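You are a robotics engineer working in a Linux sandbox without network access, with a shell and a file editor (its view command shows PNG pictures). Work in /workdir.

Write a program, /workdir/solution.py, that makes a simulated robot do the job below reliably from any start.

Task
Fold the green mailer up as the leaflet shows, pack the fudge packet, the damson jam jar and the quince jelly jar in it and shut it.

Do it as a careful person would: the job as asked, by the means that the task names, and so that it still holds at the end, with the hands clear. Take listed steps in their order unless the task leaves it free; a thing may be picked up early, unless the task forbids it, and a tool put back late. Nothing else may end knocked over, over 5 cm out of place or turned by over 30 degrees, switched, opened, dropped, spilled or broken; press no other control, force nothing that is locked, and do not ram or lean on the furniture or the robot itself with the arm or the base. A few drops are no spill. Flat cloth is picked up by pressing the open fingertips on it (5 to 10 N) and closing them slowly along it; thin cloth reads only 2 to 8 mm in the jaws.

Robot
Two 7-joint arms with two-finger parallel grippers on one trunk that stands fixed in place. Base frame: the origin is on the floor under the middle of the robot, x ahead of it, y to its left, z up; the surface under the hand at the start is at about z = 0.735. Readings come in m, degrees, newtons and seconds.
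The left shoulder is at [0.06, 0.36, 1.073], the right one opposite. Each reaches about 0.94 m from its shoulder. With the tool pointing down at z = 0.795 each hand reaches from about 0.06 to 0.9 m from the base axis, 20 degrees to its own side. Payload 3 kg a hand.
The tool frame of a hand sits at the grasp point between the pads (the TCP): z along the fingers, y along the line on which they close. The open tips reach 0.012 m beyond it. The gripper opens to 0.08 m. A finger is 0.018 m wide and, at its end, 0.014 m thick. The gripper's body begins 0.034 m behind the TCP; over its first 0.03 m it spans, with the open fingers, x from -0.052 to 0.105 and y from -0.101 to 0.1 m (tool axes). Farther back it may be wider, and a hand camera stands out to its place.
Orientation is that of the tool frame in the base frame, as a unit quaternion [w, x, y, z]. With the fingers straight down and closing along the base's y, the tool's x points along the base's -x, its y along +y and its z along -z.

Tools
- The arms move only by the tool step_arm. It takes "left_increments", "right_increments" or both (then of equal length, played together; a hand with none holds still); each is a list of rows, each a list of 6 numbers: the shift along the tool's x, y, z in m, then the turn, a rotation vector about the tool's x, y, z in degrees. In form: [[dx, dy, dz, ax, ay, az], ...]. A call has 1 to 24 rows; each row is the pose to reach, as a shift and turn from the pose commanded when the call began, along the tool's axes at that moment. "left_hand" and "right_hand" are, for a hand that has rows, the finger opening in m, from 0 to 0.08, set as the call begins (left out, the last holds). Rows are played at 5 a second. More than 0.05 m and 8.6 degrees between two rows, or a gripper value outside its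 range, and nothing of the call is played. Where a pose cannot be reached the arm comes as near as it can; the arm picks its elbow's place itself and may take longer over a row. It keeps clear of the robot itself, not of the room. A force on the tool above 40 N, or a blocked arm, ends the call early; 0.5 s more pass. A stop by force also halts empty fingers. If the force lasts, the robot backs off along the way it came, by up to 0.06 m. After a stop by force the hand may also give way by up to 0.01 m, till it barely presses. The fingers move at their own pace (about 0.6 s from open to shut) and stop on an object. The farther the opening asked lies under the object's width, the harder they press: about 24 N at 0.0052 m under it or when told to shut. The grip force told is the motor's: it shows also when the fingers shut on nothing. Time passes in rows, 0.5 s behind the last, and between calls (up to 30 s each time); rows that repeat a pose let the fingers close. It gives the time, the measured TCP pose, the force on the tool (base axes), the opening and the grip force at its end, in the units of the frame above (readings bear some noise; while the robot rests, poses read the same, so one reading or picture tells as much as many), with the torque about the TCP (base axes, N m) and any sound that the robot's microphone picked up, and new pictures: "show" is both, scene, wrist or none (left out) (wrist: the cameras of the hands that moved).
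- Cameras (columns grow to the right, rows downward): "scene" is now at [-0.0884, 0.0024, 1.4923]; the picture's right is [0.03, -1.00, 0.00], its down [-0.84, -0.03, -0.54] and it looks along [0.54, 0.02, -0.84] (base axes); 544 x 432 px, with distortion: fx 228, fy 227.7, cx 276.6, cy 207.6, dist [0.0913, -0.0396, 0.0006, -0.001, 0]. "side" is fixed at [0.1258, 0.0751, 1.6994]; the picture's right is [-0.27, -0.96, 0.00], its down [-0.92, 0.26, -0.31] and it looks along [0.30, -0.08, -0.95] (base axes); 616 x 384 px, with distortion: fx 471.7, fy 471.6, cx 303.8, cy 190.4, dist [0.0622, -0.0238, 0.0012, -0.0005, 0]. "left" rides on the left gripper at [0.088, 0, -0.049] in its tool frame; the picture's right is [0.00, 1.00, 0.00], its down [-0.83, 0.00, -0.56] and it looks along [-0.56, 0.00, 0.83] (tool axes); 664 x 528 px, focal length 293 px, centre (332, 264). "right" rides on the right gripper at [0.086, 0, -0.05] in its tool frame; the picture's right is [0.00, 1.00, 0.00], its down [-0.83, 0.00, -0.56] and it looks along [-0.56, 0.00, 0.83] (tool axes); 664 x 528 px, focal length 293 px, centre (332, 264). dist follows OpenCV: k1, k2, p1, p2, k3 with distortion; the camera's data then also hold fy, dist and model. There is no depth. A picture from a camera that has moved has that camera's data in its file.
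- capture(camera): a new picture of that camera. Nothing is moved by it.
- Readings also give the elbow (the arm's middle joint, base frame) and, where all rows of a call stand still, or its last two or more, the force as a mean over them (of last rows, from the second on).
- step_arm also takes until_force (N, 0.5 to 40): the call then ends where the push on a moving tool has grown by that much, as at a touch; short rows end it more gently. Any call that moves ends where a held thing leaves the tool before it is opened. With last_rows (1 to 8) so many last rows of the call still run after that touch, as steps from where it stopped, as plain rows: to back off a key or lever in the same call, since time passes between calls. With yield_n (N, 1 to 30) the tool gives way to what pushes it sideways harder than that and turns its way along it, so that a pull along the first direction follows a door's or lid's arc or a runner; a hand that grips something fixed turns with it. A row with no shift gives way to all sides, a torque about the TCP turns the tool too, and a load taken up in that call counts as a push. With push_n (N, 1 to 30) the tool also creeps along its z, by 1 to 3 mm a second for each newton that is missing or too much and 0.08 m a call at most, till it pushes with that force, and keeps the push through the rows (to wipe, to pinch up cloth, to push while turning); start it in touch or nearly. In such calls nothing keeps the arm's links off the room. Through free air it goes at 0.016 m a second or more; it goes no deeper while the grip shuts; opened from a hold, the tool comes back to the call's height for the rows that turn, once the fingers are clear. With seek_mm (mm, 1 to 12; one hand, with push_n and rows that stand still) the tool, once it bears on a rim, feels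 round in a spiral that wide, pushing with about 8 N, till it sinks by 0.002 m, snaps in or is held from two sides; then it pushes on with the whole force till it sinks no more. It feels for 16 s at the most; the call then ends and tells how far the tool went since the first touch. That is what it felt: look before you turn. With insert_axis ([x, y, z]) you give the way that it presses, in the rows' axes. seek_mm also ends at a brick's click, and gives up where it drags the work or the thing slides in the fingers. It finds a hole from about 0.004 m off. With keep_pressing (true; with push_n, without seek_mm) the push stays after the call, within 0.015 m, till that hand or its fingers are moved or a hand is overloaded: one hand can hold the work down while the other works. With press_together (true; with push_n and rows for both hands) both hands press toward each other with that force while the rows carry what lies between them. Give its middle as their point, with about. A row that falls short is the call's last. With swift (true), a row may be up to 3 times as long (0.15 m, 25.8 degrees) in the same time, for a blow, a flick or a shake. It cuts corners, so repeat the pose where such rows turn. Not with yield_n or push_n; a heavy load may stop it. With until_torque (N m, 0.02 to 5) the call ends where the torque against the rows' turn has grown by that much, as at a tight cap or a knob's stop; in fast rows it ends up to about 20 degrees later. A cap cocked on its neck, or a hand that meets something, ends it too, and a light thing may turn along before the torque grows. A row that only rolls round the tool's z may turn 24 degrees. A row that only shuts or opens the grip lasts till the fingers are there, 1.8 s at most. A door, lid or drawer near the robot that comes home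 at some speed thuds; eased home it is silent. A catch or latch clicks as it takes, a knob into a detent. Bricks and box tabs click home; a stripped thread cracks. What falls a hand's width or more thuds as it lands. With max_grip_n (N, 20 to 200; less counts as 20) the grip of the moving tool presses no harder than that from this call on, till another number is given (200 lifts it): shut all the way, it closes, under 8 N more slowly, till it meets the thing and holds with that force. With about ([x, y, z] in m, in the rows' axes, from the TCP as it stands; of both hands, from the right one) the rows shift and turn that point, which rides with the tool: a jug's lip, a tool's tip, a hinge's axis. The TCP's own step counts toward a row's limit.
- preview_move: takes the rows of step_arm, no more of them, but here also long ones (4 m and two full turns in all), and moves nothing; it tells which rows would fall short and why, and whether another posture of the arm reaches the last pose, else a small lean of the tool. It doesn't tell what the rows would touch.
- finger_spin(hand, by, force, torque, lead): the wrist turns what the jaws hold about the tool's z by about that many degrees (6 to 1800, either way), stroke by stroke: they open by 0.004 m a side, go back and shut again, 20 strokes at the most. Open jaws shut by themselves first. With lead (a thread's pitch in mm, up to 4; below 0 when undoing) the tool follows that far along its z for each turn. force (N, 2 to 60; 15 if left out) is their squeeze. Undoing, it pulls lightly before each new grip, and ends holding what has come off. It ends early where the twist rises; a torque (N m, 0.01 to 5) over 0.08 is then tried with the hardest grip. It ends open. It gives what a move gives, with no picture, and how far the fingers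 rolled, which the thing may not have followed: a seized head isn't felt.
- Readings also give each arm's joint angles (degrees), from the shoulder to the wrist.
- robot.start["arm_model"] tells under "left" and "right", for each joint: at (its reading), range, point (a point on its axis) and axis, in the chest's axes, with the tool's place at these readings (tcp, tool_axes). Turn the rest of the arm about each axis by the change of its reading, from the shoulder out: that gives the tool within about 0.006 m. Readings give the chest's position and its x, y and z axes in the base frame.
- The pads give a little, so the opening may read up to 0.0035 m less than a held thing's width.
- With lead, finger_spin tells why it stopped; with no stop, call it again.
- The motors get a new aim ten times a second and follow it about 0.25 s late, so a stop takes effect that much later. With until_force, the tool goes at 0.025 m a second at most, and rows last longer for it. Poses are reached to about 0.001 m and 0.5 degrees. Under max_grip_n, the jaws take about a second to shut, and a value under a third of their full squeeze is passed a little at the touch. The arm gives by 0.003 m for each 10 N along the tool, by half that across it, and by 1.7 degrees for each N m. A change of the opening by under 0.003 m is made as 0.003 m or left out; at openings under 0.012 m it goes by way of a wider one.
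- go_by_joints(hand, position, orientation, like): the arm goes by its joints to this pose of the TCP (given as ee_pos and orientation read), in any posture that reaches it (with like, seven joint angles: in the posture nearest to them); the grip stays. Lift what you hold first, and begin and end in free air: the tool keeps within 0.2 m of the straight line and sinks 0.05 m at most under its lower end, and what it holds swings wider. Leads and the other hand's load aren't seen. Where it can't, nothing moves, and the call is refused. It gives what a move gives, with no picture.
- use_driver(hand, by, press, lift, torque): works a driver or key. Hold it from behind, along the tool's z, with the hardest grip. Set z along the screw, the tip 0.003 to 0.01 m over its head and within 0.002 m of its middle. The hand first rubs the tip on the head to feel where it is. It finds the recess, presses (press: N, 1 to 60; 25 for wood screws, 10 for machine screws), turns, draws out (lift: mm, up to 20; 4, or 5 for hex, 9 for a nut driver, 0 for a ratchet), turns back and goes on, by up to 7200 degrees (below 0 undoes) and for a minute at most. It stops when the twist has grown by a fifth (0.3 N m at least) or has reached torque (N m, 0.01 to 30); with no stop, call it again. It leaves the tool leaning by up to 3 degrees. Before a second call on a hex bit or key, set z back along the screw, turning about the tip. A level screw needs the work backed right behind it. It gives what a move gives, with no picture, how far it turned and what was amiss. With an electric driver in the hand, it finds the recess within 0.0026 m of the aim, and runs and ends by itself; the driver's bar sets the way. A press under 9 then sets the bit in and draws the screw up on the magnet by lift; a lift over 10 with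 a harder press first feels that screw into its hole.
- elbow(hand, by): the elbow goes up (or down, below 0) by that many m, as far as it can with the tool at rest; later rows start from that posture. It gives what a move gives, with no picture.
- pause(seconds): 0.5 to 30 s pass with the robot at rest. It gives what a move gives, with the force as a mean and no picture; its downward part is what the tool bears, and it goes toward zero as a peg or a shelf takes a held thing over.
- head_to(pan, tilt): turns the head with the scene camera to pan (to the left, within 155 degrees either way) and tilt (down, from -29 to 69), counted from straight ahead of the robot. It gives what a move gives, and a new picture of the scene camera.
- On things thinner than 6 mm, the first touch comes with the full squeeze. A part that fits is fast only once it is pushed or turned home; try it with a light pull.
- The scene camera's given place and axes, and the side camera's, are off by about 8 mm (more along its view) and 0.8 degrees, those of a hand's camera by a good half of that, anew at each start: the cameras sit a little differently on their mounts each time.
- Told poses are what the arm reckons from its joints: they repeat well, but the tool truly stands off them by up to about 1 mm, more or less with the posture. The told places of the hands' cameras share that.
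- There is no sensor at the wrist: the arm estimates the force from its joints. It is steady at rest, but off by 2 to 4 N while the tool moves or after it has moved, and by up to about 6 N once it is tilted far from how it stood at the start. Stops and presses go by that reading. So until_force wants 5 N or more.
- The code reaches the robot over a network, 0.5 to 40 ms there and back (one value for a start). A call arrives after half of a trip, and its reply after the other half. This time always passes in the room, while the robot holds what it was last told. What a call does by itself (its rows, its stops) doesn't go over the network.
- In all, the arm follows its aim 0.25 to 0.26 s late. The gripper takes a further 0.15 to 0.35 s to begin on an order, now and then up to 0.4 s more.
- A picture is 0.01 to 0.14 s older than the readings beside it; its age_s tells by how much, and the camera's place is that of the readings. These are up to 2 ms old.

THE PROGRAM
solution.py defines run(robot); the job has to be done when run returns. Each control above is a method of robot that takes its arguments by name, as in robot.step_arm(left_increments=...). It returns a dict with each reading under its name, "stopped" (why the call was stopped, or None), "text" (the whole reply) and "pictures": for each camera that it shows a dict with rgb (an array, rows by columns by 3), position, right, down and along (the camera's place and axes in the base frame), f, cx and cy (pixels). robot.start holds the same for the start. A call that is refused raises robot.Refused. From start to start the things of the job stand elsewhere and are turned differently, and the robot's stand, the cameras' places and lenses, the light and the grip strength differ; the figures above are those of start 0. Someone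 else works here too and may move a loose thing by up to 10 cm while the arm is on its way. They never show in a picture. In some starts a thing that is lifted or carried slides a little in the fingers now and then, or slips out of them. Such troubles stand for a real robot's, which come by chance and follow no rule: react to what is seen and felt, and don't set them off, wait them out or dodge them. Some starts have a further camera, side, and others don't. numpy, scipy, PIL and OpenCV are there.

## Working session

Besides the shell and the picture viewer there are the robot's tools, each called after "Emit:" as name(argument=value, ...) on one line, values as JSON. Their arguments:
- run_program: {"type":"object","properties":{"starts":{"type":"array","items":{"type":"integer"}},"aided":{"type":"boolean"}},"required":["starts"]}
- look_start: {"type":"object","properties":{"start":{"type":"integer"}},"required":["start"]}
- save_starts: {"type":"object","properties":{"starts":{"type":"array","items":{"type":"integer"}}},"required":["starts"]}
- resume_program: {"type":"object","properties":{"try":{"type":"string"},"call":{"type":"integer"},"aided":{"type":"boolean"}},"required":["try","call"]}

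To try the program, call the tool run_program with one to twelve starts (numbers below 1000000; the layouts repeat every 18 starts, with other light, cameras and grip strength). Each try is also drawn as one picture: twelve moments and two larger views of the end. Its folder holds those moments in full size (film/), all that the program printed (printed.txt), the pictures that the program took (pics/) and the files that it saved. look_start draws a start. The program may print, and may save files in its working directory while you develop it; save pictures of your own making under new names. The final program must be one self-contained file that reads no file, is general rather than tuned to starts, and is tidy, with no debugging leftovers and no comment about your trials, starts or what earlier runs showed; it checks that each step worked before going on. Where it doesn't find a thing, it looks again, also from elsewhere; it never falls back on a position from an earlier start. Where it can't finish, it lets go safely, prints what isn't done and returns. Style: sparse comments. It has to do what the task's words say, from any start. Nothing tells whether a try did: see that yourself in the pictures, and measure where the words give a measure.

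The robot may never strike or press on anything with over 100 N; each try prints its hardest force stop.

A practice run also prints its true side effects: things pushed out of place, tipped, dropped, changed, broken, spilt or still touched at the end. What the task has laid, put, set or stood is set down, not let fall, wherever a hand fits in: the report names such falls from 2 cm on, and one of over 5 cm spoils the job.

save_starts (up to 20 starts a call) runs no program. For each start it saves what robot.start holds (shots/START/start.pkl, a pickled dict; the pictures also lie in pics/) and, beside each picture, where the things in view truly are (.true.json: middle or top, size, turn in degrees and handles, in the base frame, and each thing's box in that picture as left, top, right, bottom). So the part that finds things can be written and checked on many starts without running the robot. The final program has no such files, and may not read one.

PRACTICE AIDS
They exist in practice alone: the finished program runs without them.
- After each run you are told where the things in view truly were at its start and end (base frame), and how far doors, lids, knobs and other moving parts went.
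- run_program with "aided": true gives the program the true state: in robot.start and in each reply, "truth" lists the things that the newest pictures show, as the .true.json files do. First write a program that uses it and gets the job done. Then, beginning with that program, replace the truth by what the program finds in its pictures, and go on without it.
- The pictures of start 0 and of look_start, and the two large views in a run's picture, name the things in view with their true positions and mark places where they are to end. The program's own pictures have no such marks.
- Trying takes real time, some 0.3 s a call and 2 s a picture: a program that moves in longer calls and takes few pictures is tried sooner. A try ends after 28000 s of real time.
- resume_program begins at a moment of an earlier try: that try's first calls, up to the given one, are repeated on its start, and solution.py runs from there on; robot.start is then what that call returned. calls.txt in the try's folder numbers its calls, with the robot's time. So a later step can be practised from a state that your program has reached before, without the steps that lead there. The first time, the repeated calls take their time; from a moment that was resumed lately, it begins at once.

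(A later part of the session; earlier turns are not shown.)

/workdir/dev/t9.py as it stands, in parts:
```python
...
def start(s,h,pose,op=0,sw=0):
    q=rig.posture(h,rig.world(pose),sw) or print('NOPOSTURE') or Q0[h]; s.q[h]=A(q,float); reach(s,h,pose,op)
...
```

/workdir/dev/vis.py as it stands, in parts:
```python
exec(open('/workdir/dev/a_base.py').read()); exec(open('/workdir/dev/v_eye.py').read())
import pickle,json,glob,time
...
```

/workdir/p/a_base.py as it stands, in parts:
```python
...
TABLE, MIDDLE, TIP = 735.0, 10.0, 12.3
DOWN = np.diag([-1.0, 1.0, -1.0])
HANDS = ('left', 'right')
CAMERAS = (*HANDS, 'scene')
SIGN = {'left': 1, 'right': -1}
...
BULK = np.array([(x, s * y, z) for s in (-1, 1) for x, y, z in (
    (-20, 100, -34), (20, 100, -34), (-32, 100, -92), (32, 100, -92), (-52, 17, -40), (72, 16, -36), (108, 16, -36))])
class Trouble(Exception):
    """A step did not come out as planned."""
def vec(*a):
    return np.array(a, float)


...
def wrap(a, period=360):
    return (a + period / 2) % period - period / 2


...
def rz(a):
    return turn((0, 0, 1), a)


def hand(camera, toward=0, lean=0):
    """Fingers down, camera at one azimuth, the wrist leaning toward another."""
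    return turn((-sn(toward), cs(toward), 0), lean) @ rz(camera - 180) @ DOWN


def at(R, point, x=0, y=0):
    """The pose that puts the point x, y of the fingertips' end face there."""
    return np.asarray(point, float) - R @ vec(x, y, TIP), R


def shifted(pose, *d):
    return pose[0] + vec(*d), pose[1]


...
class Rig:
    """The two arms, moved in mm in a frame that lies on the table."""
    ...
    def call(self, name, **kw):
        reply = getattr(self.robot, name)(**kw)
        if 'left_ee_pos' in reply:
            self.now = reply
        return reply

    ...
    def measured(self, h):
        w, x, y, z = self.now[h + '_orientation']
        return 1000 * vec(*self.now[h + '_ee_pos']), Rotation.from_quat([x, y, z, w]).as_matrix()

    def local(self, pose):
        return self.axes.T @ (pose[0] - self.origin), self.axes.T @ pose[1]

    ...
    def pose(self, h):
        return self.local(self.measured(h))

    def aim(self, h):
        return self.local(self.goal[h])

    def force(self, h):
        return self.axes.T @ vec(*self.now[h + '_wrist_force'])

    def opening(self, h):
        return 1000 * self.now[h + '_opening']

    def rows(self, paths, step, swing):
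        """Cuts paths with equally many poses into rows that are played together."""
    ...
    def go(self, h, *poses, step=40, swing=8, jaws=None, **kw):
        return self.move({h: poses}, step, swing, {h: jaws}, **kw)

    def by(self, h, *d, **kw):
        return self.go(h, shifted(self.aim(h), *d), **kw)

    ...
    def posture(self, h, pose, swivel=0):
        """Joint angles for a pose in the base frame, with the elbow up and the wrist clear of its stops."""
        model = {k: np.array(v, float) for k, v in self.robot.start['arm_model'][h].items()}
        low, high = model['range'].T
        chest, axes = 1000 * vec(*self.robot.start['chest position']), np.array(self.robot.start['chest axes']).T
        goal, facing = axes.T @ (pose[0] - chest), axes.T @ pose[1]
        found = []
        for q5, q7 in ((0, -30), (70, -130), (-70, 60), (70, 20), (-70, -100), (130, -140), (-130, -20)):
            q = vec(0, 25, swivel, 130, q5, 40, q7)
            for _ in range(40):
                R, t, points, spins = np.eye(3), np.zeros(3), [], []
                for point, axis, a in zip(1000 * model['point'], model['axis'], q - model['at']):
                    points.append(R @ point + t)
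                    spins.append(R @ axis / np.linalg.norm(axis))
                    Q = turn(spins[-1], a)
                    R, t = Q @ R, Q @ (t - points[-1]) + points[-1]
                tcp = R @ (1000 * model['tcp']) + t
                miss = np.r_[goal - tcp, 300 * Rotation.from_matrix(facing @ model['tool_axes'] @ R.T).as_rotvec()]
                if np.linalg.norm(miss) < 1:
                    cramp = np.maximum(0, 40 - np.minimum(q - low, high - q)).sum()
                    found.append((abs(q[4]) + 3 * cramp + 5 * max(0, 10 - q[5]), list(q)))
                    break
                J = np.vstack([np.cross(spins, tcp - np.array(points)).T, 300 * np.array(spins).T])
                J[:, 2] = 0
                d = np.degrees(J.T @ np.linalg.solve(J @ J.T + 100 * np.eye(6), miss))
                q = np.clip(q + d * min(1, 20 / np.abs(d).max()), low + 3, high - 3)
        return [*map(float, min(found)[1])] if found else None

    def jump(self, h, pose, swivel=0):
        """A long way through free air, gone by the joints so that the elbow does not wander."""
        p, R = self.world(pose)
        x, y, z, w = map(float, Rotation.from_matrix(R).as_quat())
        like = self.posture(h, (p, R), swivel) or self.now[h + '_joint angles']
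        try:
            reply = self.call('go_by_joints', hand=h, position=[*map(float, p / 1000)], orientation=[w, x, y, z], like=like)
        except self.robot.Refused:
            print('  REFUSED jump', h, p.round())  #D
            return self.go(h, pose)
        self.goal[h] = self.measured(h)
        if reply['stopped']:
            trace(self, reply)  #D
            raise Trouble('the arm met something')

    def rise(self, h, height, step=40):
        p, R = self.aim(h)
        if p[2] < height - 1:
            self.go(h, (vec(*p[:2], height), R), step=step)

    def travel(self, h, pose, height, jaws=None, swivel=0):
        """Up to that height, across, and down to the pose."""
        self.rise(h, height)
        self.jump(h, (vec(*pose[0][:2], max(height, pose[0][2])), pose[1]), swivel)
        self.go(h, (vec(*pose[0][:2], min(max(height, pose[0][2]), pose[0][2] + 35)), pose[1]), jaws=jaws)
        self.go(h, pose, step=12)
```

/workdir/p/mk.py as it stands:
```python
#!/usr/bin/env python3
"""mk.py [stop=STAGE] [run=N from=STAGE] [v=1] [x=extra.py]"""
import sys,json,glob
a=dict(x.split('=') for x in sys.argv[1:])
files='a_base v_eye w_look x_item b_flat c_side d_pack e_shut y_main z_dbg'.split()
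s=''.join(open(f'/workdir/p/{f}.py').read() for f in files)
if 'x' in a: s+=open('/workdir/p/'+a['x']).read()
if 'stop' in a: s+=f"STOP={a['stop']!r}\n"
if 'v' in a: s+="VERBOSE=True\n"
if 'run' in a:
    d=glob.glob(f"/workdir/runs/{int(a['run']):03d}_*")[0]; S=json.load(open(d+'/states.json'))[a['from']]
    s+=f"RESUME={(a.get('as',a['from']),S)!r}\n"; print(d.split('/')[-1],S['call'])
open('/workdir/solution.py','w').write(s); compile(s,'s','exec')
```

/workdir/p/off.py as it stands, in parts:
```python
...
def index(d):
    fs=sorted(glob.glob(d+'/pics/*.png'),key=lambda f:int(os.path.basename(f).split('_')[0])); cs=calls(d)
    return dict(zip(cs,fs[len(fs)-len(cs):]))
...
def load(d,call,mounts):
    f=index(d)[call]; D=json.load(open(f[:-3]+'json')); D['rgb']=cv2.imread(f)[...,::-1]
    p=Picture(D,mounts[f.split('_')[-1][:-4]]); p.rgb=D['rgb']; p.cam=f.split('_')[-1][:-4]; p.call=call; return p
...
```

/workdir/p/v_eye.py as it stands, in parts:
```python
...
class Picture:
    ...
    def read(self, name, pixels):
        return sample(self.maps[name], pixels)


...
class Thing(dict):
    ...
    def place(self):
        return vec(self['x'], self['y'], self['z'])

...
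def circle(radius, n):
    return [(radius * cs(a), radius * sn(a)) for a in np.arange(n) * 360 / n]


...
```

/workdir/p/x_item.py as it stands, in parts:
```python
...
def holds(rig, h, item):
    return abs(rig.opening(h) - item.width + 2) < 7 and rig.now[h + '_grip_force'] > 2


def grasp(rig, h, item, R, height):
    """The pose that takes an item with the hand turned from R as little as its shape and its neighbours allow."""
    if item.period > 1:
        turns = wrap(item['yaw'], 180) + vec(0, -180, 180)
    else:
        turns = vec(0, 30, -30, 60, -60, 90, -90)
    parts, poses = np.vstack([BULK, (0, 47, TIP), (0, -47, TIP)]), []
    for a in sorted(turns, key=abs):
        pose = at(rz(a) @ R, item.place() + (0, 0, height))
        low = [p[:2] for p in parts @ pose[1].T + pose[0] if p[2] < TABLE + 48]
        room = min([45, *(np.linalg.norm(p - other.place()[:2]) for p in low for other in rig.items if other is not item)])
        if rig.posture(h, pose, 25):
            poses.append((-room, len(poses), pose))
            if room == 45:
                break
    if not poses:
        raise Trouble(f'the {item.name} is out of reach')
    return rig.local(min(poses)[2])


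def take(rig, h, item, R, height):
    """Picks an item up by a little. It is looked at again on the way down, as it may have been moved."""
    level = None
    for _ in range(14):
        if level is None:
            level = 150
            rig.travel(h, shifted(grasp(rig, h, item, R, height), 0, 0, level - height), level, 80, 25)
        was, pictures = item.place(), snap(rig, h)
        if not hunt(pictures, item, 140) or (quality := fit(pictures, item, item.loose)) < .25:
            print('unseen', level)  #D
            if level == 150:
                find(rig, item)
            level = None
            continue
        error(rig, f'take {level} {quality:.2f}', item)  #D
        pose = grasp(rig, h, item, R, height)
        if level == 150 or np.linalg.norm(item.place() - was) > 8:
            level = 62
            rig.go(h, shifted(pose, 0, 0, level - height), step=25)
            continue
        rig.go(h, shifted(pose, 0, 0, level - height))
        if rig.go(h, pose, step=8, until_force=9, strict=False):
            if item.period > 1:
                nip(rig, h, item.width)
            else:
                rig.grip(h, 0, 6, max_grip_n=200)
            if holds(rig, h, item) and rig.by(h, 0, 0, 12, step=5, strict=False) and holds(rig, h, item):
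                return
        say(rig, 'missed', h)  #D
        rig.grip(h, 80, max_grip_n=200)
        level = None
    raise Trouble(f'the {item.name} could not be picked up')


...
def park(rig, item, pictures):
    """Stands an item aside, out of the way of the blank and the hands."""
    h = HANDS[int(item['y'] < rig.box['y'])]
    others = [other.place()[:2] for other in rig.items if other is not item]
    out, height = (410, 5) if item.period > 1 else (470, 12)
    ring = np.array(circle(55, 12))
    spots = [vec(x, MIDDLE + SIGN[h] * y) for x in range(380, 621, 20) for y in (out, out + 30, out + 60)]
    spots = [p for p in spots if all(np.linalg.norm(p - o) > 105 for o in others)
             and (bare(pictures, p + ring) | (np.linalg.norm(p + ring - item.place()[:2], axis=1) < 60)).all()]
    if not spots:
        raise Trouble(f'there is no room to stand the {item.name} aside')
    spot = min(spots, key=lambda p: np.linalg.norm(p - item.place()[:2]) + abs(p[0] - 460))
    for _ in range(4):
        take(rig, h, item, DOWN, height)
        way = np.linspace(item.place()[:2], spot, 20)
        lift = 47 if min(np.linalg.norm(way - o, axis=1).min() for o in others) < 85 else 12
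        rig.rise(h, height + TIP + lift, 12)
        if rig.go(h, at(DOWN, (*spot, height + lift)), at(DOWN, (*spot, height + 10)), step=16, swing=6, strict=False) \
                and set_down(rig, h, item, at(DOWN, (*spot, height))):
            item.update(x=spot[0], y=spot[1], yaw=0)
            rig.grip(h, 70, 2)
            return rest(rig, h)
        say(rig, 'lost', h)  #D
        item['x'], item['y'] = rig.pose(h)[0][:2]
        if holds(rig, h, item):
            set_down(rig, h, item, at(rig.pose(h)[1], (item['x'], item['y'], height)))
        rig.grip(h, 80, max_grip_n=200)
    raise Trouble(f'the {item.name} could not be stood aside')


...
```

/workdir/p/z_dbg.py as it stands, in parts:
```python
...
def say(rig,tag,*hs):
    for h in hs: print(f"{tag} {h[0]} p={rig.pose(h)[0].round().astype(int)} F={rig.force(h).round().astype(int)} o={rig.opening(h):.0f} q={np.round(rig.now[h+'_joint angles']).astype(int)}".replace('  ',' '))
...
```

Emit:
run_program(starts=[0], aided=true)

```text
start 0: the program ran to its end; ended at 70 s after 31 calls; force stops 0; side effects: none; picture: runs/124_start0/film.png
truly, at the start (base frame, m): green mailer middle [0.356, -0.044, 0.736], turned -61.0 degrees; fudge packet middle [0.535, -0.258, 0.744], turned -79.0 degrees; green mailer inside top [0.359, -0.042, 0.738], turned -61.0 degrees; damson jam jar middle [0.29, 0.311, 0.755], turned 96.0 degrees; quince jelly jar middle [0.527, 0.223, 0.755], turned 25.0 degrees; leaflet middle [0.75, -0.106, 0.868], turned -99.0 degrees; green mailer left lid wing middle [0.445, 0.123, 0.736], turned to 0.0 degrees (shut 90.0, open 0.0); green mailer right lid wing middle [0.545, -0.055, 0.736], turned to 0.0 degrees (shut 90.0, open 0.0); green mailer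 right back ear middle [0.478, -0.1, 0.736], turned to 0.0 degrees (shut 90.0, open 0.0); green mailer tuck flap middle [0.561, 0.071, 0.736], turned to -0.0 degrees (shut 90.0, open 0.0); green mailer left back ear middle [0.372, 0.09, 0.736], turned to 0.0 degrees (shut 90.0, open 0.0); green mailer right inner wall middle [0.449, -0.211, 0.736], turned to -0.0 degrees (shut 90.0, open 0.0); green mailer right wall top middle [0.433, -0.181, 0.736], turned to -0.0 degrees (shut 90.0, open 0.0); green mailer lid middle [0.495, 0.034, 0.736], turned to -0.0 degrees (shut 90.0, open 0.0); green mailer right outer wall middle [0.416, -0.151, 0.736], turned to -0.0 degrees (shut 90.0, open 0.0); green mailer back wall middle [0.426, -0.004, 0.736], turned to -0.0 degrees (shut 90.0, open 0.0)
truly, at the end (base frame, m): green mailer middle [0.356, -0.044, 0.736], turned -61.0 degrees; fudge packet middle [0.535, -0.258, 0.744], turned -79.0 degrees; green mailer inside top [0.359, -0.042, 0.738], turned -61.0 degrees; damson jam jar middle [0.457, 0.481, 0.755], turned 96.0 degrees; quince jelly jar middle [0.527, 0.223, 0.755], turned 25.0 degrees; green mailer right inner wall middle [0.449, -0.211, 0.736], turned to -0.0 degrees (shut 90.0, open 0.0); green mailer right wall top middle [0.433, -0.181, 0.736], turned to -0.0 degrees (shut 90.0, open 0.0); green mailer right outer wall middle [0.416, -0.151, 0.736], turned to -0.0 degrees (shut 90.0, open 0.0); green mailer right back ear middle [0.478, -0.1, 0.736], turned to 0.0 degrees (shut 90.0, open 0.0); green mailer right front ear middle [0.34, -0.177, 0.736], turned to -0.0 degrees (shut 90.0, open 0.0); green mailer right lid wing middle [0.545, -0.055, 0.736], turned to 0.0 degrees (shut 90.0, open 0.0);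 green mailer back wall middle [0.426, -0.004, 0.736], turned to -0.0 degrees (shut 90.0, open 0.0); green mailer front wall middle [0.286, -0.083, 0.736], turned to 0.0 degrees (shut 90.0, open 0.0); green mailer lid middle [0.495, 0.034, 0.736], turned to -0.0 degrees (shut 90.0, open 0.0); leaflet middle [0.75, -0.106, 0.868], turned -99.0 degrees; green mailer tuck flap middle [0.561, 0.071, 0.736], turned to -0.0 degrees (shut 90.0, open 0.0)
truly, parts that move: green mailer left lid wing turns from 90 (shut) to 0 (open) degrees: 0 at the start, 0 to 0 on the way, 0 at the end; green mailer right lid wing turns from 90 (shut) to 0 (open) degrees: 0 at the start, 0 to 0 on the way, 0 at the end; green mailer right back ear turns from 90 (shut) to 0 (open) degrees: 0 at the start, 0 to 0 on the way, 0 at the end; green mailer tuck flap turns from 90 (shut) to 0 (open) degrees: -0 at the start, -0 to -0 on the way, -0 at the end; green mailer left back ear turns from 90 (shut) to 0 (open) degrees: 0 at the start, 0 to 0 on the way, 0 at the end; green mailer right inner wall turns from 90 (shut) to 0 (open) degrees: -0 at the start, -0 to -0 on the way, -0 at the end; green mailer right wall top turns from 90 (shut) to 0 (open) degrees: -0 at the start, -0 to -0 on the way, -0 at the end; green mailer lid turns from 90 (shut) to 0 (open) degrees: -0 at the start, -0 to -0 on the way, -0 at the end
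@ 0 clear_table t=0
16 survey 0.93 at 356,-44,-61 err -0.3,0.7,-0.1  
site 426.28736069456363 [470.  10.]
20 take 150 0.56 damson at 292,310 err 1.7,-0.6  
22 take 62 0.76 damson at 292,311 err 1.7,-0.3  
  MSG 31 left hand out of reach, approached as far as the arm can: row 3 (row 3: joint 3, 5, 6 at its end (1 is at the shoulder); short by 0.033 m and 1.0 degrees)
  l p=[458 480 85] F=[-1 -2 3] o=70 q=[ 150 -30 -162 119 163 -33 -180]
  r p=[ 470 -191 205] F=[ 1 0 -4] o=80 q=[-18  3 20 147 78 67 33]
FAILED 31 Trouble('a pose is out of reach') ['clear_table:680', 'park:667', 'rest:478', 'rise:263', 'go:198', 'move:191']
```

```bash
cd /workdir/p; cat > t2.py <<'E'
from off import *
import pickle
class Rb: start=pickle.load(open('/workdir/shots/0/start.pkl','rb'))
r=Rig(Rb); print(Rb.start['arm_model']['left']['range'])
f=lambda q:None if q is None else np.round(q).astype(int)
for h in HANDS:
    s=SIGN[h]
    print(h,'rest',[f(r.posture(h,at(hand(-90*s,90*s,65),(470,10+240*s,935)),w)) for w in(25,0)])
    print(' V',[f(r.posture(h,(vec(x,60+60*s,975),hand(c)),0)) for x,c in((440,180),(520,0))])
for x in(270,290,320,350,400):
    print(x,[f(r.posture('left',at(DOWN,(x,311,735+z)),25)) for z in(150,62,12)])
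E
python3 t2.py; sed -n 17,31p ../runs/124_start0/calls.txt | tr '\n' ';'
```

```text
[[-164.0, 164.0], [-99.0, 99.0], [-164.0, 164.0], [6.0, 174.0], [-164.0, 164.0], [-33.0, 179.0], [-209.0, 119.0]]
left rest [array([-34,   4,  25, 146,  69,  72,  32]), array([ -9,   3,   0, 146,  69,  73,  32])]
 V [array([ 32,  -9,   0, 144,   0,  45,  32]), array([  28,    2,    0,  131,    0,   47, -152])]
right rest [array([-31,   3,  25, 147,  71,  70,  33]), array([ -6,   3,   0, 146,  72,  72,  32])]
 V [array([ 43,   3,   0, 130,   0,  47,  43]), array([  38,   12,    0,  117,    0,   50, -142])]
270 [None, None, array([ -37,   18,   25,  167, -113,    8,  100])]
290 [None, None, array([ -37,   18,   25,  166, -106,    8,   93])]
320 [None, None, array([-36,  19,  25, 163, -94,   8,  82])]
350 [None, None, array([-34,  20,  25, 161, -83,   8,  72])]
400 [array([-13, -16,  25, 166,  14,  30,  -1]), array([-20,   6,  25, 165, -13,  10,  18]), array([-32,  22,  25, 156, -66,  10,  58])]
17 51.4 s go_by_joints;18 52.2 s step_arm;19 52.9 s step_arm;20 52.9 s capture;21 54.5 s step_arm;22 54.5 s capture;23 55.3 s step_arm;24 57.8 s step_arm;25 60.2 s step_arm;26 61.4 s step_arm;27 65.2 s step_arm;28 66.1 s step_arm;29 67.6 s step_arm;30 68.8 s step_arm;31 69.9 s step_arm;
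```

View /workdir/runs/124_start0/film.png

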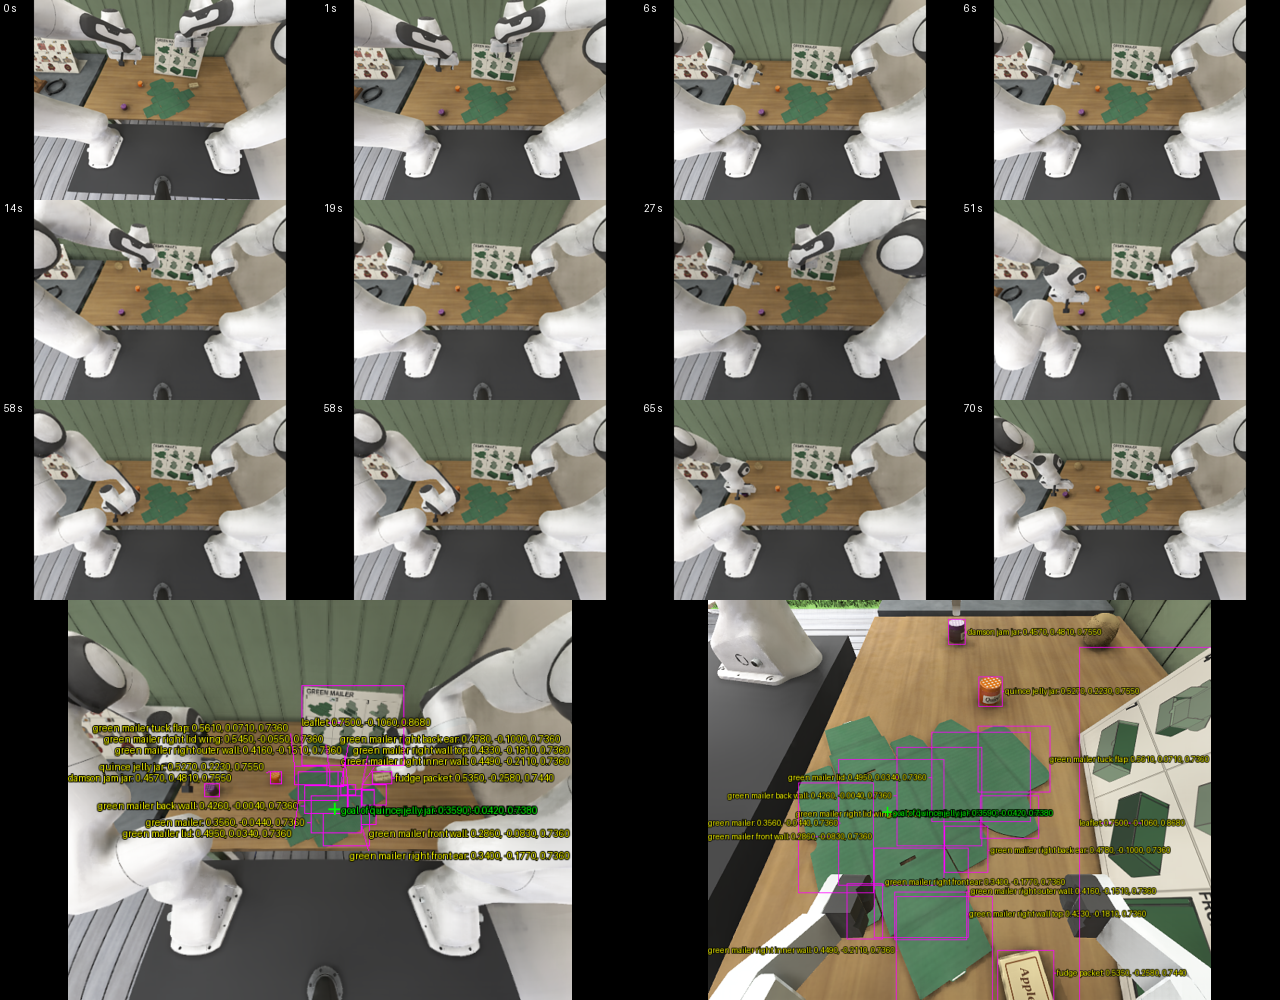

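```bash
cd /workdir/p; python3 - <<'E'
s=open('a_base.py').read()
s=s.replace('''        """Joint angles for a pose in the base frame, with the elbow up and the wrist clear of its stops."""''','''        """How cramped a pose in the base frame is, and its joint angles with the elbow up."""''')
s=s.replace("""        return [*map(float, min(found)[1])] if found else None
""","""        return min(found, default=(np.inf, None))
""").replace("found.append((abs(q[4]) + 3 * cramp + 5 * max(0, 10 - q[5]), list(q)))","found.append((abs(q[4]) + 3 * cramp + 5 * max(0, 10 - q[5]), [*map(float, q)]))")
s=s.replace("""        like = self.posture(h, (p, R), swivel) or self.now[h + '_joint angles']
""","""        like = self.posture(h, (p, R), swivel)[1] or self.posture(h, (p, R), 25 - swivel)[1]
        if not like:
            print('  NO POSTURE', h, p.round())  #D
            return self.go(h, pose)
""")
s=s.replace("""        self.goal[h] = self.measured(h)
        if reply['stopped']:""","""        self.goal[h] = self.measured(h)
        if np.abs(vec(*like) - self.now[h + '_joint angles']).max() > 30: print('  POSTURE', np.round(like)); say(self, '', h)  #D
        if reply['stopped']:""")
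open('a_base.py','w').write(s)
s=open('x_item.py').read()
i=s.index('def grasp'); j=s.index('def take')
s=s[:i]+'''def grasp(rig, h, item, R, height):
    """The hand's bearing for an item: turned from R as little as its shape, its neighbours and the arm allow."""
    parts = np.vstack([BULK, (0, 47, TIP), (0, -47, TIP)])

    def cost(a):
        p, Q = at(rz(a) @ R, item.place() + (0, 0, height))
        low = [b[:2] for b in parts @ Q.T + p if b[2] < TABLE + 48]
        room = min([45, *(np.linalg.norm(b - other.place()[:2]) for b in low for other in rig.items if other is not item)])
        return 30 * (45 - room) + abs(a) + max(rig.posture(h, (p + (0, 0, z), Q), 25)[0] for z in (0, HOVER - height))

    turns = wrap(item['yaw'] + vec(0, 180)) if item.period > 1 else (0, -45, 45, -90, 90)
    least, a = min((cost(a), a) for a in turns)
    if least == np.inf:
        raise Trouble(f'the {item.name} is out of reach')
    return a


'''+s[j:]
s=s.replace('''    level = None
    for _ in range(14):
        if level is None:
            level = 150
            rig.travel(h, shifted(grasp(rig, h, item, R, height), 0, 0, level - height), level, 80, 25)
''','''    def pose(z):
        turned = a + wrap(item['yaw'] - a, 180) if item.period > 1 else a
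        return rig.local(at(rz(turned) @ R, item.place() + (0, 0, z)))

    level = None
    for _ in range(14):
        if level is None:
            level, a = HOVER, grasp(rig, h, item, R, height)
            rig.travel(h, pose(level), level, 80, 25)
''').replace("if level == 150:","if level == HOVER:").replace('''        pose = grasp(rig, h, item, R, height)
        if level == 150 or np.linalg.norm(item.place() - was) > 8:
            level = 62
            rig.go(h, shifted(pose, 0, 0, level - height), step=25)
            continue
        rig.go(h, shifted(pose, 0, 0, level - height))
        if rig.go(h, pose, step=8, until_force=9, strict=False):''','''        settled, level = level < HOVER and np.linalg.norm(item.place() - was) < 8, 60
        rig.go(h, pose(level), step=25)
        if not settled:
            continue
        if rig.go(h, pose(height), step=8, until_force=9, strict=False):''')
s=s.replace("\n\ndef nip","\n\nHOVER = 120\n\n\ndef nip",1)
s=s.replace("take(rig, h, item, DOWN, height)","take(rig, h, item, R, height)").replace("at(DOWN,","at(R,").replace("    ring = np.array(circle(55, 12))","    R, ring = hand(180, 0, 20), np.array(circle(55, 12))")
s=s.replace("rig.rise(h, height + TIP + lift, 12)","rig.by(h, 0, 0, lift - 12, step=12, strict=False)")
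open('x_item.py','w').write(s)
E
cat > t2.py <<'E'
from off import *
import pickle
class Rb: start=pickle.load(open('/workdir/shots/0/start.pkl','rb'))
r=Rig(Rb); R=hand(180,0,20)
for h,i,pts in(('left',1,((250,311,0),(290,311,0),(310,170,0),(310,460,0),(700,390,0))),('right',0,((320,-260,107),(340,-240,80),(300,-330,90),(300,-330,0),(620,-190,-80)))):
  for x,y,w in pts:
    it=r.items[i]; it.update(x=x,y=y,yaw=w); t=time.time()
    try: a=grasp(r,h,it,R,10)
    except Trouble as e: print(x,y,e); continue
    print(x,y,a,[np.round(r.posture(h,at(rz(a)@R,(x,y,735+z)),25)[1]).astype(int) for z in(120,10)],round(time.time()-t,1))
E
python3 t2.py; ./mk.py; python3 dry.py
```

```text
250 311 90 [array([ -48,    0,   25,  167, -138,  -28, -153]), array([-12,  12,  25, 170, 113,  16, -11])] 0.9
290 311 0 [array([-11, -19,  25, 171,  16,  47,  -2]), array([-21,  13,  25, 168, -12,  20,  16])] 0.5
310 170 0 [array([  9,  -7,  25, 159,  19,  45,  17]), array([  5,  19,  25, 157,   5,  23,  25])] 0.3
310 460 0 [array([-41, -13,  25, 166,  -1,  45, -17]), array([-51,  16,  25, 161, -36,  27,   9])] 0.4
700 390 0 [array([-21,  45,  25,  83, -18,  76,   8]), array([-21,  57,  25,  81, -24,  68,  10])] 0.3
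320 -260 the fudge packet is out of reach
340 -240 80.0 [array([  6, -10,  25, 164, -17,  39, -35]), array([ -4,  18,  25, 157, -57,  30,  -4])] 0.2
300 -330 -90.0 [array([ -46,    7,   25,  156, -147,  -29, -141]), array([-18,  14,  25, 166,  95,  14,   2])] 0.3
300 -330 0.0 [array([-16, -18,  25, 170,  13,  47,  -4]), array([-25,  14,  25, 167, -16,  21,  16])] 0.2
620 -190 -80.0 [array([-12,  26,  25, 120,  16,  37,  78]), array([-12,  41,  25, 117,   9,  25,  79])] 0.3
@ 0 clear_table t=0
@ 67 slide_blank t=0
@ 83 crease_walls t=0
DONE
@ 135 end t=0
```

```bash
cd /workdir/p; python3 - <<'E'
s=open('x_item.py').read()
s=s.replace("HOVER = 120","HOVER = 105").replace("def grasp(rig, h, item, R, height):","def grasp(rig, h, item, bearings, height):")
s=s.replace('''"""The hand's bearing for an item: turned from R as little as its shape, its neighbours and the arm allow."""''','''"""The handiest bearing for an item, and the turn from it that its shape, its neighbours and the arm ask for."""''')
s=s.replace("def cost(a):","def cost(R, a):").replace("""    least, a = min((cost(a), a) for a in turns)
""","""    least, i, a = min((cost(R, a) + 30 * i, i, a) for i, R in enumerate(bearings) for a in turns)
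""").replace("    return a\n","    return bearings[i], a\n")
s=s.replace("def take(rig, h, item, R, height):","def take(rig, h, item, bearings, height):").replace("level, a = HOVER, grasp(rig, h, item, R, height)","level, (R, a) = HOVER, grasp(rig, h, item, bearings, height)")
s=s.replace("and holds(rig, h, item):\n                return\n","and holds(rig, h, item):\n                return R\n")
s=s.replace("R, ring = hand(180, 0, 20), np.array(circle(55, 12))","ring = np.array(circle(55, 12))").replace("        take(rig, h, item, R, height)","        R = take(rig, h, item, (hand(180, 0, 18), hand(180, 0, 33)), height)")
open('x_item.py','w').write(s)
s=open('t2.py').read()
s=s.replace("a=grasp(r,h,it,R,10)","R,a=grasp(r,h,it,(hand(180,0,18),hand(180,0,33)),10)").replace("print(x,y,a,","print(x,y,a,round(R[2,2],2),").replace("(120,10)","(105,10)")
open('t2.py','w').write(s)
E
python3 t2.py; ./mk.py; python3 dry.py | tail -2
```

```text
250 311 0 -0.84 [array([-13, -12,  25, 169,  13,  55,   0]), array([-19,  16,  25, 166,  -5,  33,  12])] 1.2
290 311 0 -0.84 [array([-15,  -5,  25, 162,   8,  56,   2]), array([-20,  18,  25, 159,  -8,  37,  13])] 1.0
310 170 0 -0.84 [array([  4,   4,  25, 151,  17,  56,  16]), array([  2,  24,  25, 149,   8,  40,  20])] 0.5
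310 460 0 -0.84 [array([-41,  -1,  25, 157, -10,  56,  -8]), array([-47,  21,  25, 153, -29,  44,   7])] 0.7
700 390 0 -0.95 [array([-22,  45,  25,  86, -19,  71,   8]), array([-22,  56,  25,  83, -24,  65,  10])] 0.5
320 -260 -73.0 -0.84 [array([-16, -11,  25, 169,  60,  44,  28]), array([-15,  17,  25, 162,  74,  27,   9])] 0.4
340 -240 80.0 -0.95 [array([  4,  -8,  25, 165, -19,  35, -35]), array([ -5,  18,  25, 158, -58,  28,  -4])] 0.3
300 -330 -90.0 -0.95 [array([ -44,    9,   25,  155, -149,  -26, -139]), array([-16,  14,  25, 166,  97,  12,   2])] 0.6
300 -330 0.0 -0.84 [array([-19,  -4,  25, 161,   6,  56,   1]), array([-24,  19,  25, 158, -11,  39,  13])] 0.5
620 -190 -80.0 -0.95 [array([-11,  28,  25, 120,  12,  34,  81]), array([-12,  41,  25, 118,   5,  25,  83])] 0.3
DONE
@ 135 end t=0
```

Emit:
run_program(starts=[0], aided=true)

```text
start 0: the program ran to its end; ended at 135 s after 76 calls; force stops 1, the hardest at 40 N; side effects: treat box front is still touched; treat box lid is still touched; picture: runs/125_start0/film.png
truly, at the start (base frame, m): green mailer middle [0.356, -0.044, 0.736], turned -61.0 degrees; fudge packet middle [0.535, -0.258, 0.744], turned -79.0 degrees; green mailer inside top [0.359, -0.042, 0.738], turned -61.0 degrees; damson jam jar middle [0.29, 0.311, 0.755], turned 96.0 degrees; quince jelly jar middle [0.527, 0.223, 0.755], turned 25.0 degrees; leaflet middle [0.75, -0.106, 0.868], turned -99.0 degrees; green mailer left lid wing middle [0.445, 0.123, 0.736], turned to 0.0 degrees (shut 90.0, open 0.0); green mailer right lid wing middle [0.545, -0.055, 0.736], turned to 0.0 degrees (shut 90.0, open 0.0); green mailer right back ear middle [0.478, -0.1, 0.736], turned to 0.0 degrees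 (shut 90.0, open 0.0); green mailer tuck flap middle [0.561, 0.071, 0.736], turned to -0.0 degrees (shut 90.0, open 0.0); green mailer left back ear middle [0.372, 0.09, 0.736], turned to 0.0 degrees (shut 90.0, open 0.0); green mailer right inner wall middle [0.449, -0.211, 0.736], turned to -0.0 degrees (shut 90.0, open 0.0); green mailer right wall top middle [0.433, -0.181, 0.736], turned to -0.0 degrees (shut 90.0, open 0.0); green mailer lid middle [0.495, 0.034, 0.736], turned to -0.0 degrees (shut 90.0, open 0.0); green mailer right outer wall middle [0.416, -0.151, 0.736], turned to -0.0 degrees (shut 90.0, open 0.0); green mailer back wall middle [0.426, -0.004, 0.736], turned to -0.0 degrees (shut 90.0, open 0.0)
truly, at the end (base frame, m): green mailer middle [0.371, -0.029, 0.737], turned -61.0 degrees; fudge packet middle [0.451, -0.4, 0.744], turned 0.0 degrees; green mailer inside top [0.375, -0.027, 0.738], turned -61.0 degrees; damson jam jar middle [0.459, 0.482, 0.755], turned 96.0 degrees; quince jelly jar middle [0.58, 0.481, 0.755], turned 25.0 degrees; green mailer front wall middle [0.301, -0.069, 0.737], turned to 0.0 degrees (shut 90.0, open 0.0); green mailer lid middle [0.51, 0.049, 0.736], turned to 0.0 degrees (shut 90.0, open 0.0); green mailer right front ear middle [0.356, -0.163, 0.737], turned to 0.0 degrees (shut 90.0, open 0.0); green mailer left lid wing middle [0.46, 0.138, 0.737], turned to 0.0 degrees (shut 90.0, open 0.0); green mailer back wall middle [0.442, 0.01, 0.737], turned to -0.0 degrees (shut 90.0, open 0.0); green mailer left back ear middle [0.387, 0.104, 0.737], turned to 0.1 degrees (shut 90.0, open 0.0); green mailer right outer wall middle [0.431, -0.136, 0.737], turned to 0.0 degrees (shut 90.0, open 0.0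); green mailer right wall top middle [0.448, -0.167, 0.737], turned to -0.0 degrees (shut 90.0, open 0.0); green mailer tuck flap middle [0.576, 0.086, 0.737], turned to 0.0 degrees (shut 90.0, open 0.0); green mailer right back ear middle [0.493, -0.086, 0.737], turned to 0.0 degrees (shut 90.0, open 0.0); green mailer left outer wall middle [0.311, 0.078, 0.737], turned to 0.0 degrees (shut 90.0, open 0.0)
truly, parts that move: green mailer left lid wing turns from 90 (shut) to 0 (open) degrees: 0 at the start, 0 to 0 on the way, 0 at the end; green mailer right lid wing turns from 90 (shut) to 0 (open) degrees: 0 at the start, 0 to 0 on the way, 0 at the end; green mailer right back ear turns from 90 (shut) to 0 (open) degrees: 0 at the start, 0 to 0 on the way, 0 at the end; green mailer tuck flap turns from 90 (shut) to 0 (open) degrees: -0 at the start, -0 to -0 on the way, 0 at the end; green mailer left back ear turns from 90 (shut) to 0 (open) degrees: 0 at the start, 0 to 0.1 on the way, 0.1 at the end; green mailer right inner wall turns from 90 (shut) to 0 (open) degrees: -0 at the start, -0 to -0 on the way, -0 at the end; green mailer right wall top turns from 90 (shut) to 0 (open) degrees: -0 at the start, -0 to -0 on the way, -0 at the end; green mailer lid turns from 90 (shut) to 0 (open) degrees: -0 at the start, -0 to -0 on the way, 0 at the end
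@ 0 clear_table t=0
16 survey 0.93 at 356,-44,-61 err -0.6,0.7,-0.0  
site 426.28736069456363 [470.  10.]
20 take 105 0.85 damson at 291,309 err 1.1,-1.7  
22 take 60 0.89 damson at 292,309 err 1.5,-1.9  
37 take 105 0.91 fudge  at 536,-258 err 0.8,0.2 0.2 
39 take 60 0.93 fudge  at 536,-258 err 1.1,-0.1 0.0 
55 take 105 0.87 quince at 527,221 err -0.1,-1.7  
57 take 60 0.90 quince at 528,221 err 0.5,-2.2  
@ 68 slide_blank t=125
71 see 0.94 at 356,-44,-61 err 0.2,0.8,0.1  
  MSG 76 stopped in row 4 (left hand): the force on the tool passed its limit at 40 N (the readings are from after the stop); the commanded pose is now the measured one
  l p=[455 75 17] F=[-2 -4 6] o=9 q=[ 31 29  5 136 21 15 -15]
  r p=[ 352 -102  18] F=[ 2 -2 0] o=0 q=[ 32 24 16 155 38 -7 39]
FAILED 76 Trouble('the arm met something') ['slide_blank:712', 'play:706', 'move:191']
```

```bash
cd /workdir/p; cat > x1.py <<'E'
_mv=Rig.move
def mv(self,paths,step=40,swing=8,jaws=None,strict=True,**kw):
    if len(paths)==2 and step==10:
        say(self,'down',*HANDS); rows=self.rows(paths,step,swing)
        for i in range(7):
            _mv(self,{h:[self.local(rows[h][i])] for h in HANDS},step,swing,strict=False); print(i,*[f"{self.pose(h)[0].round()} {self.force(h).round()} {self.opening(h):.0f}" for h in HANDS])
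        for c in CAMERAS: self.call('capture',camera=c)
        raise Trouble('x')
    return _mv(self,paths,step,swing,jaws,strict,**kw)
Rig.move=mv
E
./mk.py run=125 from=slide_blank x=x1.py
```

```text
125_start0 68
```

Emit:
resume_program(try="125_start0", call=68, aided=true)

```text
start 0: the program ran to its end; ended at 139 s after 17 calls; force stops 0; side effects: treat box is still touched; treat box front is still touched; treat box lid is still touched; picture: runs/126_start0/film.png
truly, at the start (base frame, m): green mailer middle [0.356, -0.044, 0.736], turned -61.0 degrees; fudge packet middle [0.535, -0.258, 0.744], turned -79.0 degrees; green mailer inside top [0.359, -0.042, 0.738], turned -61.0 degrees; damson jam jar middle [0.29, 0.311, 0.755], turned 96.0 degrees; quince jelly jar middle [0.527, 0.223, 0.755], turned 25.0 degrees; leaflet middle [0.75, -0.106, 0.868], turned -99.0 degrees; green mailer left lid wing middle [0.445, 0.123, 0.736], turned to 0.0 degrees (shut 90.0, open 0.0); green mailer right lid wing middle [0.545, -0.055, 0.736], turned to 0.0 degrees (shut 90.0, open 0.0); green mailer right back ear middle [0.478, -0.1, 0.736], turned to 0.0 degrees (shut 90.0, open 0.0); green mailer tuck flap middle [0.561, 0.071, 0.736], turned to -0.0 degrees (shut 90.0, open 0.0); green mailer left back ear middle [0.372, 0.09, 0.736], turned to 0.0 degrees (shut 90.0, open 0.0); green mailer right inner wall middle [0.449, -0.211, 0.736], turned to -0.0 degrees (shut 90.0, open 0.0); green mailer right wall top middle [0.433, -0.181, 0.736], turned to -0.0 degrees (shut 90.0, open 0.0); green mailer lid middle [0.495, 0.034, 0.736], turned to -0.0 degrees (shut 90.0, open 0.0); green mailer right outer wall middle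 [0.416, -0.151, 0.736], turned to -0.0 degrees (shut 90.0, open 0.0); green mailer back wall middle [0.426, -0.004, 0.736], turned to -0.0 degrees (shut 90.0, open 0.0)
truly, at the end (base frame, m): green mailer middle [0.396, -0.015, 0.737], turned -53.0 degrees; fudge packet middle [0.451, -0.4, 0.744], turned 0.0 degrees; green mailer inside top [0.399, -0.013, 0.738], turned -53.0 degrees; damson jam jar middle [0.459, 0.482, 0.755], turned 96.0 degrees; quince jelly jar middle [0.58, 0.481, 0.755], turned 25.0 degrees; green mailer left lid wing middle [0.461, 0.162, 0.737], turned to 0.1 degrees (shut 90.0, open 0.0); green mailer front wall middle [0.331, -0.063, 0.736], turned to 0.0 degrees (shut 90.0, open 0.0); green mailer lid middle [0.523, 0.08, 0.736], turned to 0.0 degrees (shut 90.0, open 0.0); green mailer right front ear middle [0.398, -0.15, 0.737], turned to 0.0 degrees (shut 90.0, open 0.0); green mailer left back ear middle [0.394, 0.119, 0.737], turned to 0.1 degrees (shut 90.0, open 0.0); green mailer back wall middle [0.46, 0.033, 0.736], turned to -0.0 degrees (shut 90.0, open 0.0); green mailer right outer wall middle [0.469, -0.113, 0.737], turned to 0.0 degrees (shut 90.0, open 0.0); green mailer right wall top middle [0.49, -0.141, 0.737], turned to -0.0 degrees (shut 90.0, open 0.0); green mailer tuck flap middle [0.583, 0.126, 0.737], turned to 0.0 degrees (shut 90.0, open 0.0); green mailer right back ear middle [0.524, -0.055, 0.737], turned to 0.1 degrees (shut 90.0, open 0.0); green mailer left outer wall middle [0.322, 0.083, 0.737], turned to 0.0 degrees (shut 90.0, open 0.0)
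truly, parts that move: green mailer left lid wing turns from 90 (shut) to 0 (open) degrees: 0 at the start, 0 to 0.1 on the way, 0.1 at the end; green mailer right lid wing turns from 90 (shut) to 0 (open) degrees: 0 at the start, 0 to 0 on the way, 0 at the end; green mailer right back ear turns from 90 (shut) to 0 (open) degrees: 0 at the start, 0 to 0.1 on the way, 0.1 at the end; green mailer tuck flap turns from 90 (shut) to 0 (open) degrees: -0 at the start, -0 to -0 on the way, 0 at the end; green mailer left back ear turns from 90 (shut) to 0 (open) degrees: 0 at the start, 0 to 0.1 on the way, 0.1 at the end; green mailer right inner wall turns from 90 (shut) to 0 (open) degrees: -0 at the start, -0 to -0 on the way, -0 at the end; green mailer right wall top turns from 90 (shut) to 0 (open) degrees: -0 at the start, -0 to -0 on the way, -0 at the end; green mailer lid turns from 90 (shut) to 0 (open) degrees: -0 at the start, -0 to -0 on the way, 0 at the end
@ 68 slide_blank t=125
71 see 0.93 at 356,-44,-61 err 0.2,0.6,0.1  
down l p=[444 65 15] F=[-2 -1 10] o=0 q=[ 33 29  5 137 21 14 -13]
down r p=[ 339 -113  16] F=[-1 -2 14] o=0 q=[ 28 24 19 159 31 -10 44]
0 [451.  71.  16.] [-3. -5. 10.] 0 [ 345. -107.   16.] [-2. -5. 11.] 0
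1 [458.  78.  15.] [-5. -5. 10.] 0 [ 352. -100.   16.] [-4. -6. 11.] 0
2 [465.  85.  16.] [-4. -5.  9.] 0 [359. -93.  16.] [-4. -6.  9.] 0
3 [472.  92.  15.] [-3. -4.  9.] 0 [366. -87.  16.] [-3. -6. 11.] 0
4 [479.  98.  16.] [-4. -5.  9.] 0 [373. -80.  16.] [-2. -5.  9.] 0
5 [473. 104.  16.] [ 2. -2.  8.] 0 [381. -82.  16.] [-9.  3.  9.] 0
6 [465. 107.  16.] [ 4. -1.  7.] 0 [389. -86.  16.] [-5.  1. 12.] 0
FAILED 85 Trouble('x') ['slide_blank:712', 'play:706', 'mv:1191']
```

```bash
cd /workdir/p; cat > x1.py <<'E'
_mv=Rig.move
def mv(self,paths,step=40,swing=8,jaws=None,strict=True,**kw):
    if len(paths)==2 and step==10:
        a={h:[self.aim(h)] for h in HANDS}; b={h:paths[h][:1] for h in HANDS}
        for sp,kw in((10,{}),(10,{}),(5,{}),(5,{}),(15,{}),(10,dict(until_force=12))):
            for p in(b,a):
                t=self.now['time']; ok=_mv(self,p,sp,swing,dict.fromkeys(HANDS,0),strict=False,**kw); print(sp,ok,round(self.now['time']-t,1),*[f"{self.force(h).round()} {self.opening(h):.0f}" for h in HANDS])
        raise Trouble('x')
    return _mv(self,paths,step,swing,jaws,strict,**kw)
Rig.move=mv
E
./mk.py run=125 from=slide_blank x=x1.py
```

```text
125_start0 68
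```

Emit:
resume_program(try="125_start0", call=68, aided=true)

```text
start 0: the program ran to its end; ended at 155 s after 19 calls; force stops 0; side effects: treat box front is still touched; treat box lid is still touched; picture: runs/127_start0/film.png
truly, at the start (base frame, m): green mailer middle [0.356, -0.044, 0.736], turned -61.0 degrees; fudge packet middle [0.535, -0.258, 0.744], turned -79.0 degrees; green mailer inside top [0.359, -0.042, 0.738], turned -61.0 degrees; damson jam jar middle [0.29, 0.311, 0.755], turned 96.0 degrees; quince jelly jar middle [0.527, 0.223, 0.755], turned 25.0 degrees; leaflet middle [0.75, -0.106, 0.868], turned -99.0 degrees; green mailer left lid wing middle [0.445, 0.123, 0.736], turned to 0.0 degrees (shut 90.0, open 0.0); green mailer right lid wing middle [0.545, -0.055, 0.736], turned to 0.0 degrees (shut 90.0, open 0.0); green mailer right back ear middle [0.478, -0.1, 0.736], turned to 0.0 degrees (shut 90.0, open 0.0); green mailer tuck flap middle [0.561, 0.071, 0.736], turned to -0.0 degrees (shut 90.0, open 0.0); green mailer left back ear middle [0.372, 0.09, 0.736], turned to 0.0 degrees (shut 90.0, open 0.0); green mailer right inner wall middle [0.449, -0.211, 0.736], turned to -0.0 degrees (shut 90.0, open 0.0); green mailer right wall top middle [0.433, -0.181, 0.736], turned to -0.0 degrees (shut 90.0, open 0.0); green mailer lid middle [0.495, 0.034, 0.736], turned to -0.0 degrees (shut 90.0, open 0.0); green mailer right outer wall middle [0.416, -0.151, 0.736], turned to -0.0 degrees (shut 90.0, open 0.0); green mailer back wall middle [0.426, -0.004, 0.736], turned to -0.0 degrees (shut 90.0, open 0.0)
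truly, at the end (base frame, m): green mailer middle [0.37, -0.038, 0.737], turned -62.0 degrees; fudge packet middle [0.451, -0.4, 0.744], turned 0.0 degrees; green mailer inside top [0.374, -0.036, 0.738], turned -62.0 degrees; damson jam jar middle [0.459, 0.482, 0.755], turned 96.0 degrees; quince jelly jar middle [0.58, 0.481, 0.755], turned 25.0 degrees; green mailer front wall middle [0.3, -0.076, 0.736], turned to 0.0 degrees (shut 90.0, open 0.0); green mailer left lid wing middle [0.461, 0.128, 0.737], turned to 0.1 degrees (shut 90.0, open 0.0); green mailer right front ear middle [0.353, -0.171, 0.737], turned to 0.0 degrees (shut 90.0, open 0.0); green mailer left back ear middle [0.388, 0.095, 0.737], turned to 0.1 degrees (shut 90.0, open 0.0); green mailer back wall middle [0.441, 0.001, 0.737], turned to -0.0 degrees (shut 90.0, open 0.0); green mailer lid middle [0.51, 0.038, 0.736], turned to 0.0 degrees (shut 90.0, open 0.0); green mailer right outer wall middle [0.429, -0.146, 0.737], turned to 0.0 degrees (shut 90.0, open 0.0); green mailer right wall top middle [0.445, -0.176, 0.737], turned to -0.0 degrees (shut 90.0, open 0.0); green mailer tuck flap middle [0.577, 0.074, 0.737], turned to 0.1 degrees (shut 90.0, open 0.0); green mailer left outer wall middle [0.312, 0.07, 0.737], turned to 0.0 degrees (shut 90.0, open 0.0); green mailer right back ear middle [0.492, -0.096, 0.737], turned to 0.1 degrees (shut 90.0, open 0.0)
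truly, parts that move: green mailer left lid wing turns from 90 (shut) to 0 (open) degrees: 0 at the start, 0 to 0.1 on the way, 0.1 at the end; green mailer right lid wing turns from 90 (shut) to 0 (open) degrees: 0 at the start, 0 to 0 on the way, 0 at the end; green mailer right back ear turns from 90 (shut) to 0 (open) degrees: 0 at the start, 0 to 0.1 on the way, 0.1 at the end; green mailer tuck flap turns from 90 (shut) to 0 (open) degrees: -0 at the start, -0 to 0.1 on the way, 0.1 at the end; green mailer left back ear turns from 90 (shut) to 0 (open) degrees: 0 at the start, 0 to 0.1 on the way, 0.1 at the end; green mailer right inner wall turns from 90 (shut) to 0 (open) degrees: -0 at the start, -0 to -0 on the way, -0 at the end; green mailer right wall top turns from 90 (shut) to 0 (open) degrees: -0 at the start, -0 to -0 on the way, -0 at the end; green mailer lid turns from 90 (shut) to 0 (open) degrees: -0 at the start, -0 to -0 on the way, 0 at the end
@ 68 slide_blank t=125
71 see 0.94 at 356,-44,-61 err 0.1,0.7,0.1  
10 True 1.5 [-4. -5. 10.] 0 [-4. -6. 11.] 0
10 True 1.5 [2. 3. 9.] 0 [4. 1. 8.] 0
10 True 1.6 [-4. -4. 11.] 0 [-4. -6. 11.] 0
10 True 1.5 [ 5.  4. 12.] 0 [5. 0. 8.] 0
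5 True 2.5 [-4. -2. 12.] 0 [-4. -7. 11.] 0
5 True 2.6 [4. 2. 9.] 0 [2. 2. 9.] 0
5 True 2.5 [-4. -5. 12.] 0 [-5. -6. 13.] 0
5 True 2.5 [ 3.  3. 13.] 0 [ 3.  2. 11.] 0
15 True 1.3 [-2. -4. 11.] 0 [-2. -7. 14.] 0
15 True 1.4 [ 3.  1. 10.] 0 [4. 2. 9.] 0
10 False 1.2 [-1. -1.  4.] 0 [ 2. -2.  2.] 0
10 False 1.2 [-3. -3.  7.] 0 [1. 0. 2.] 0
FAILED 87 Trouble('x') ['slide_blank:712', 'play:706', 'mv:1191']
```

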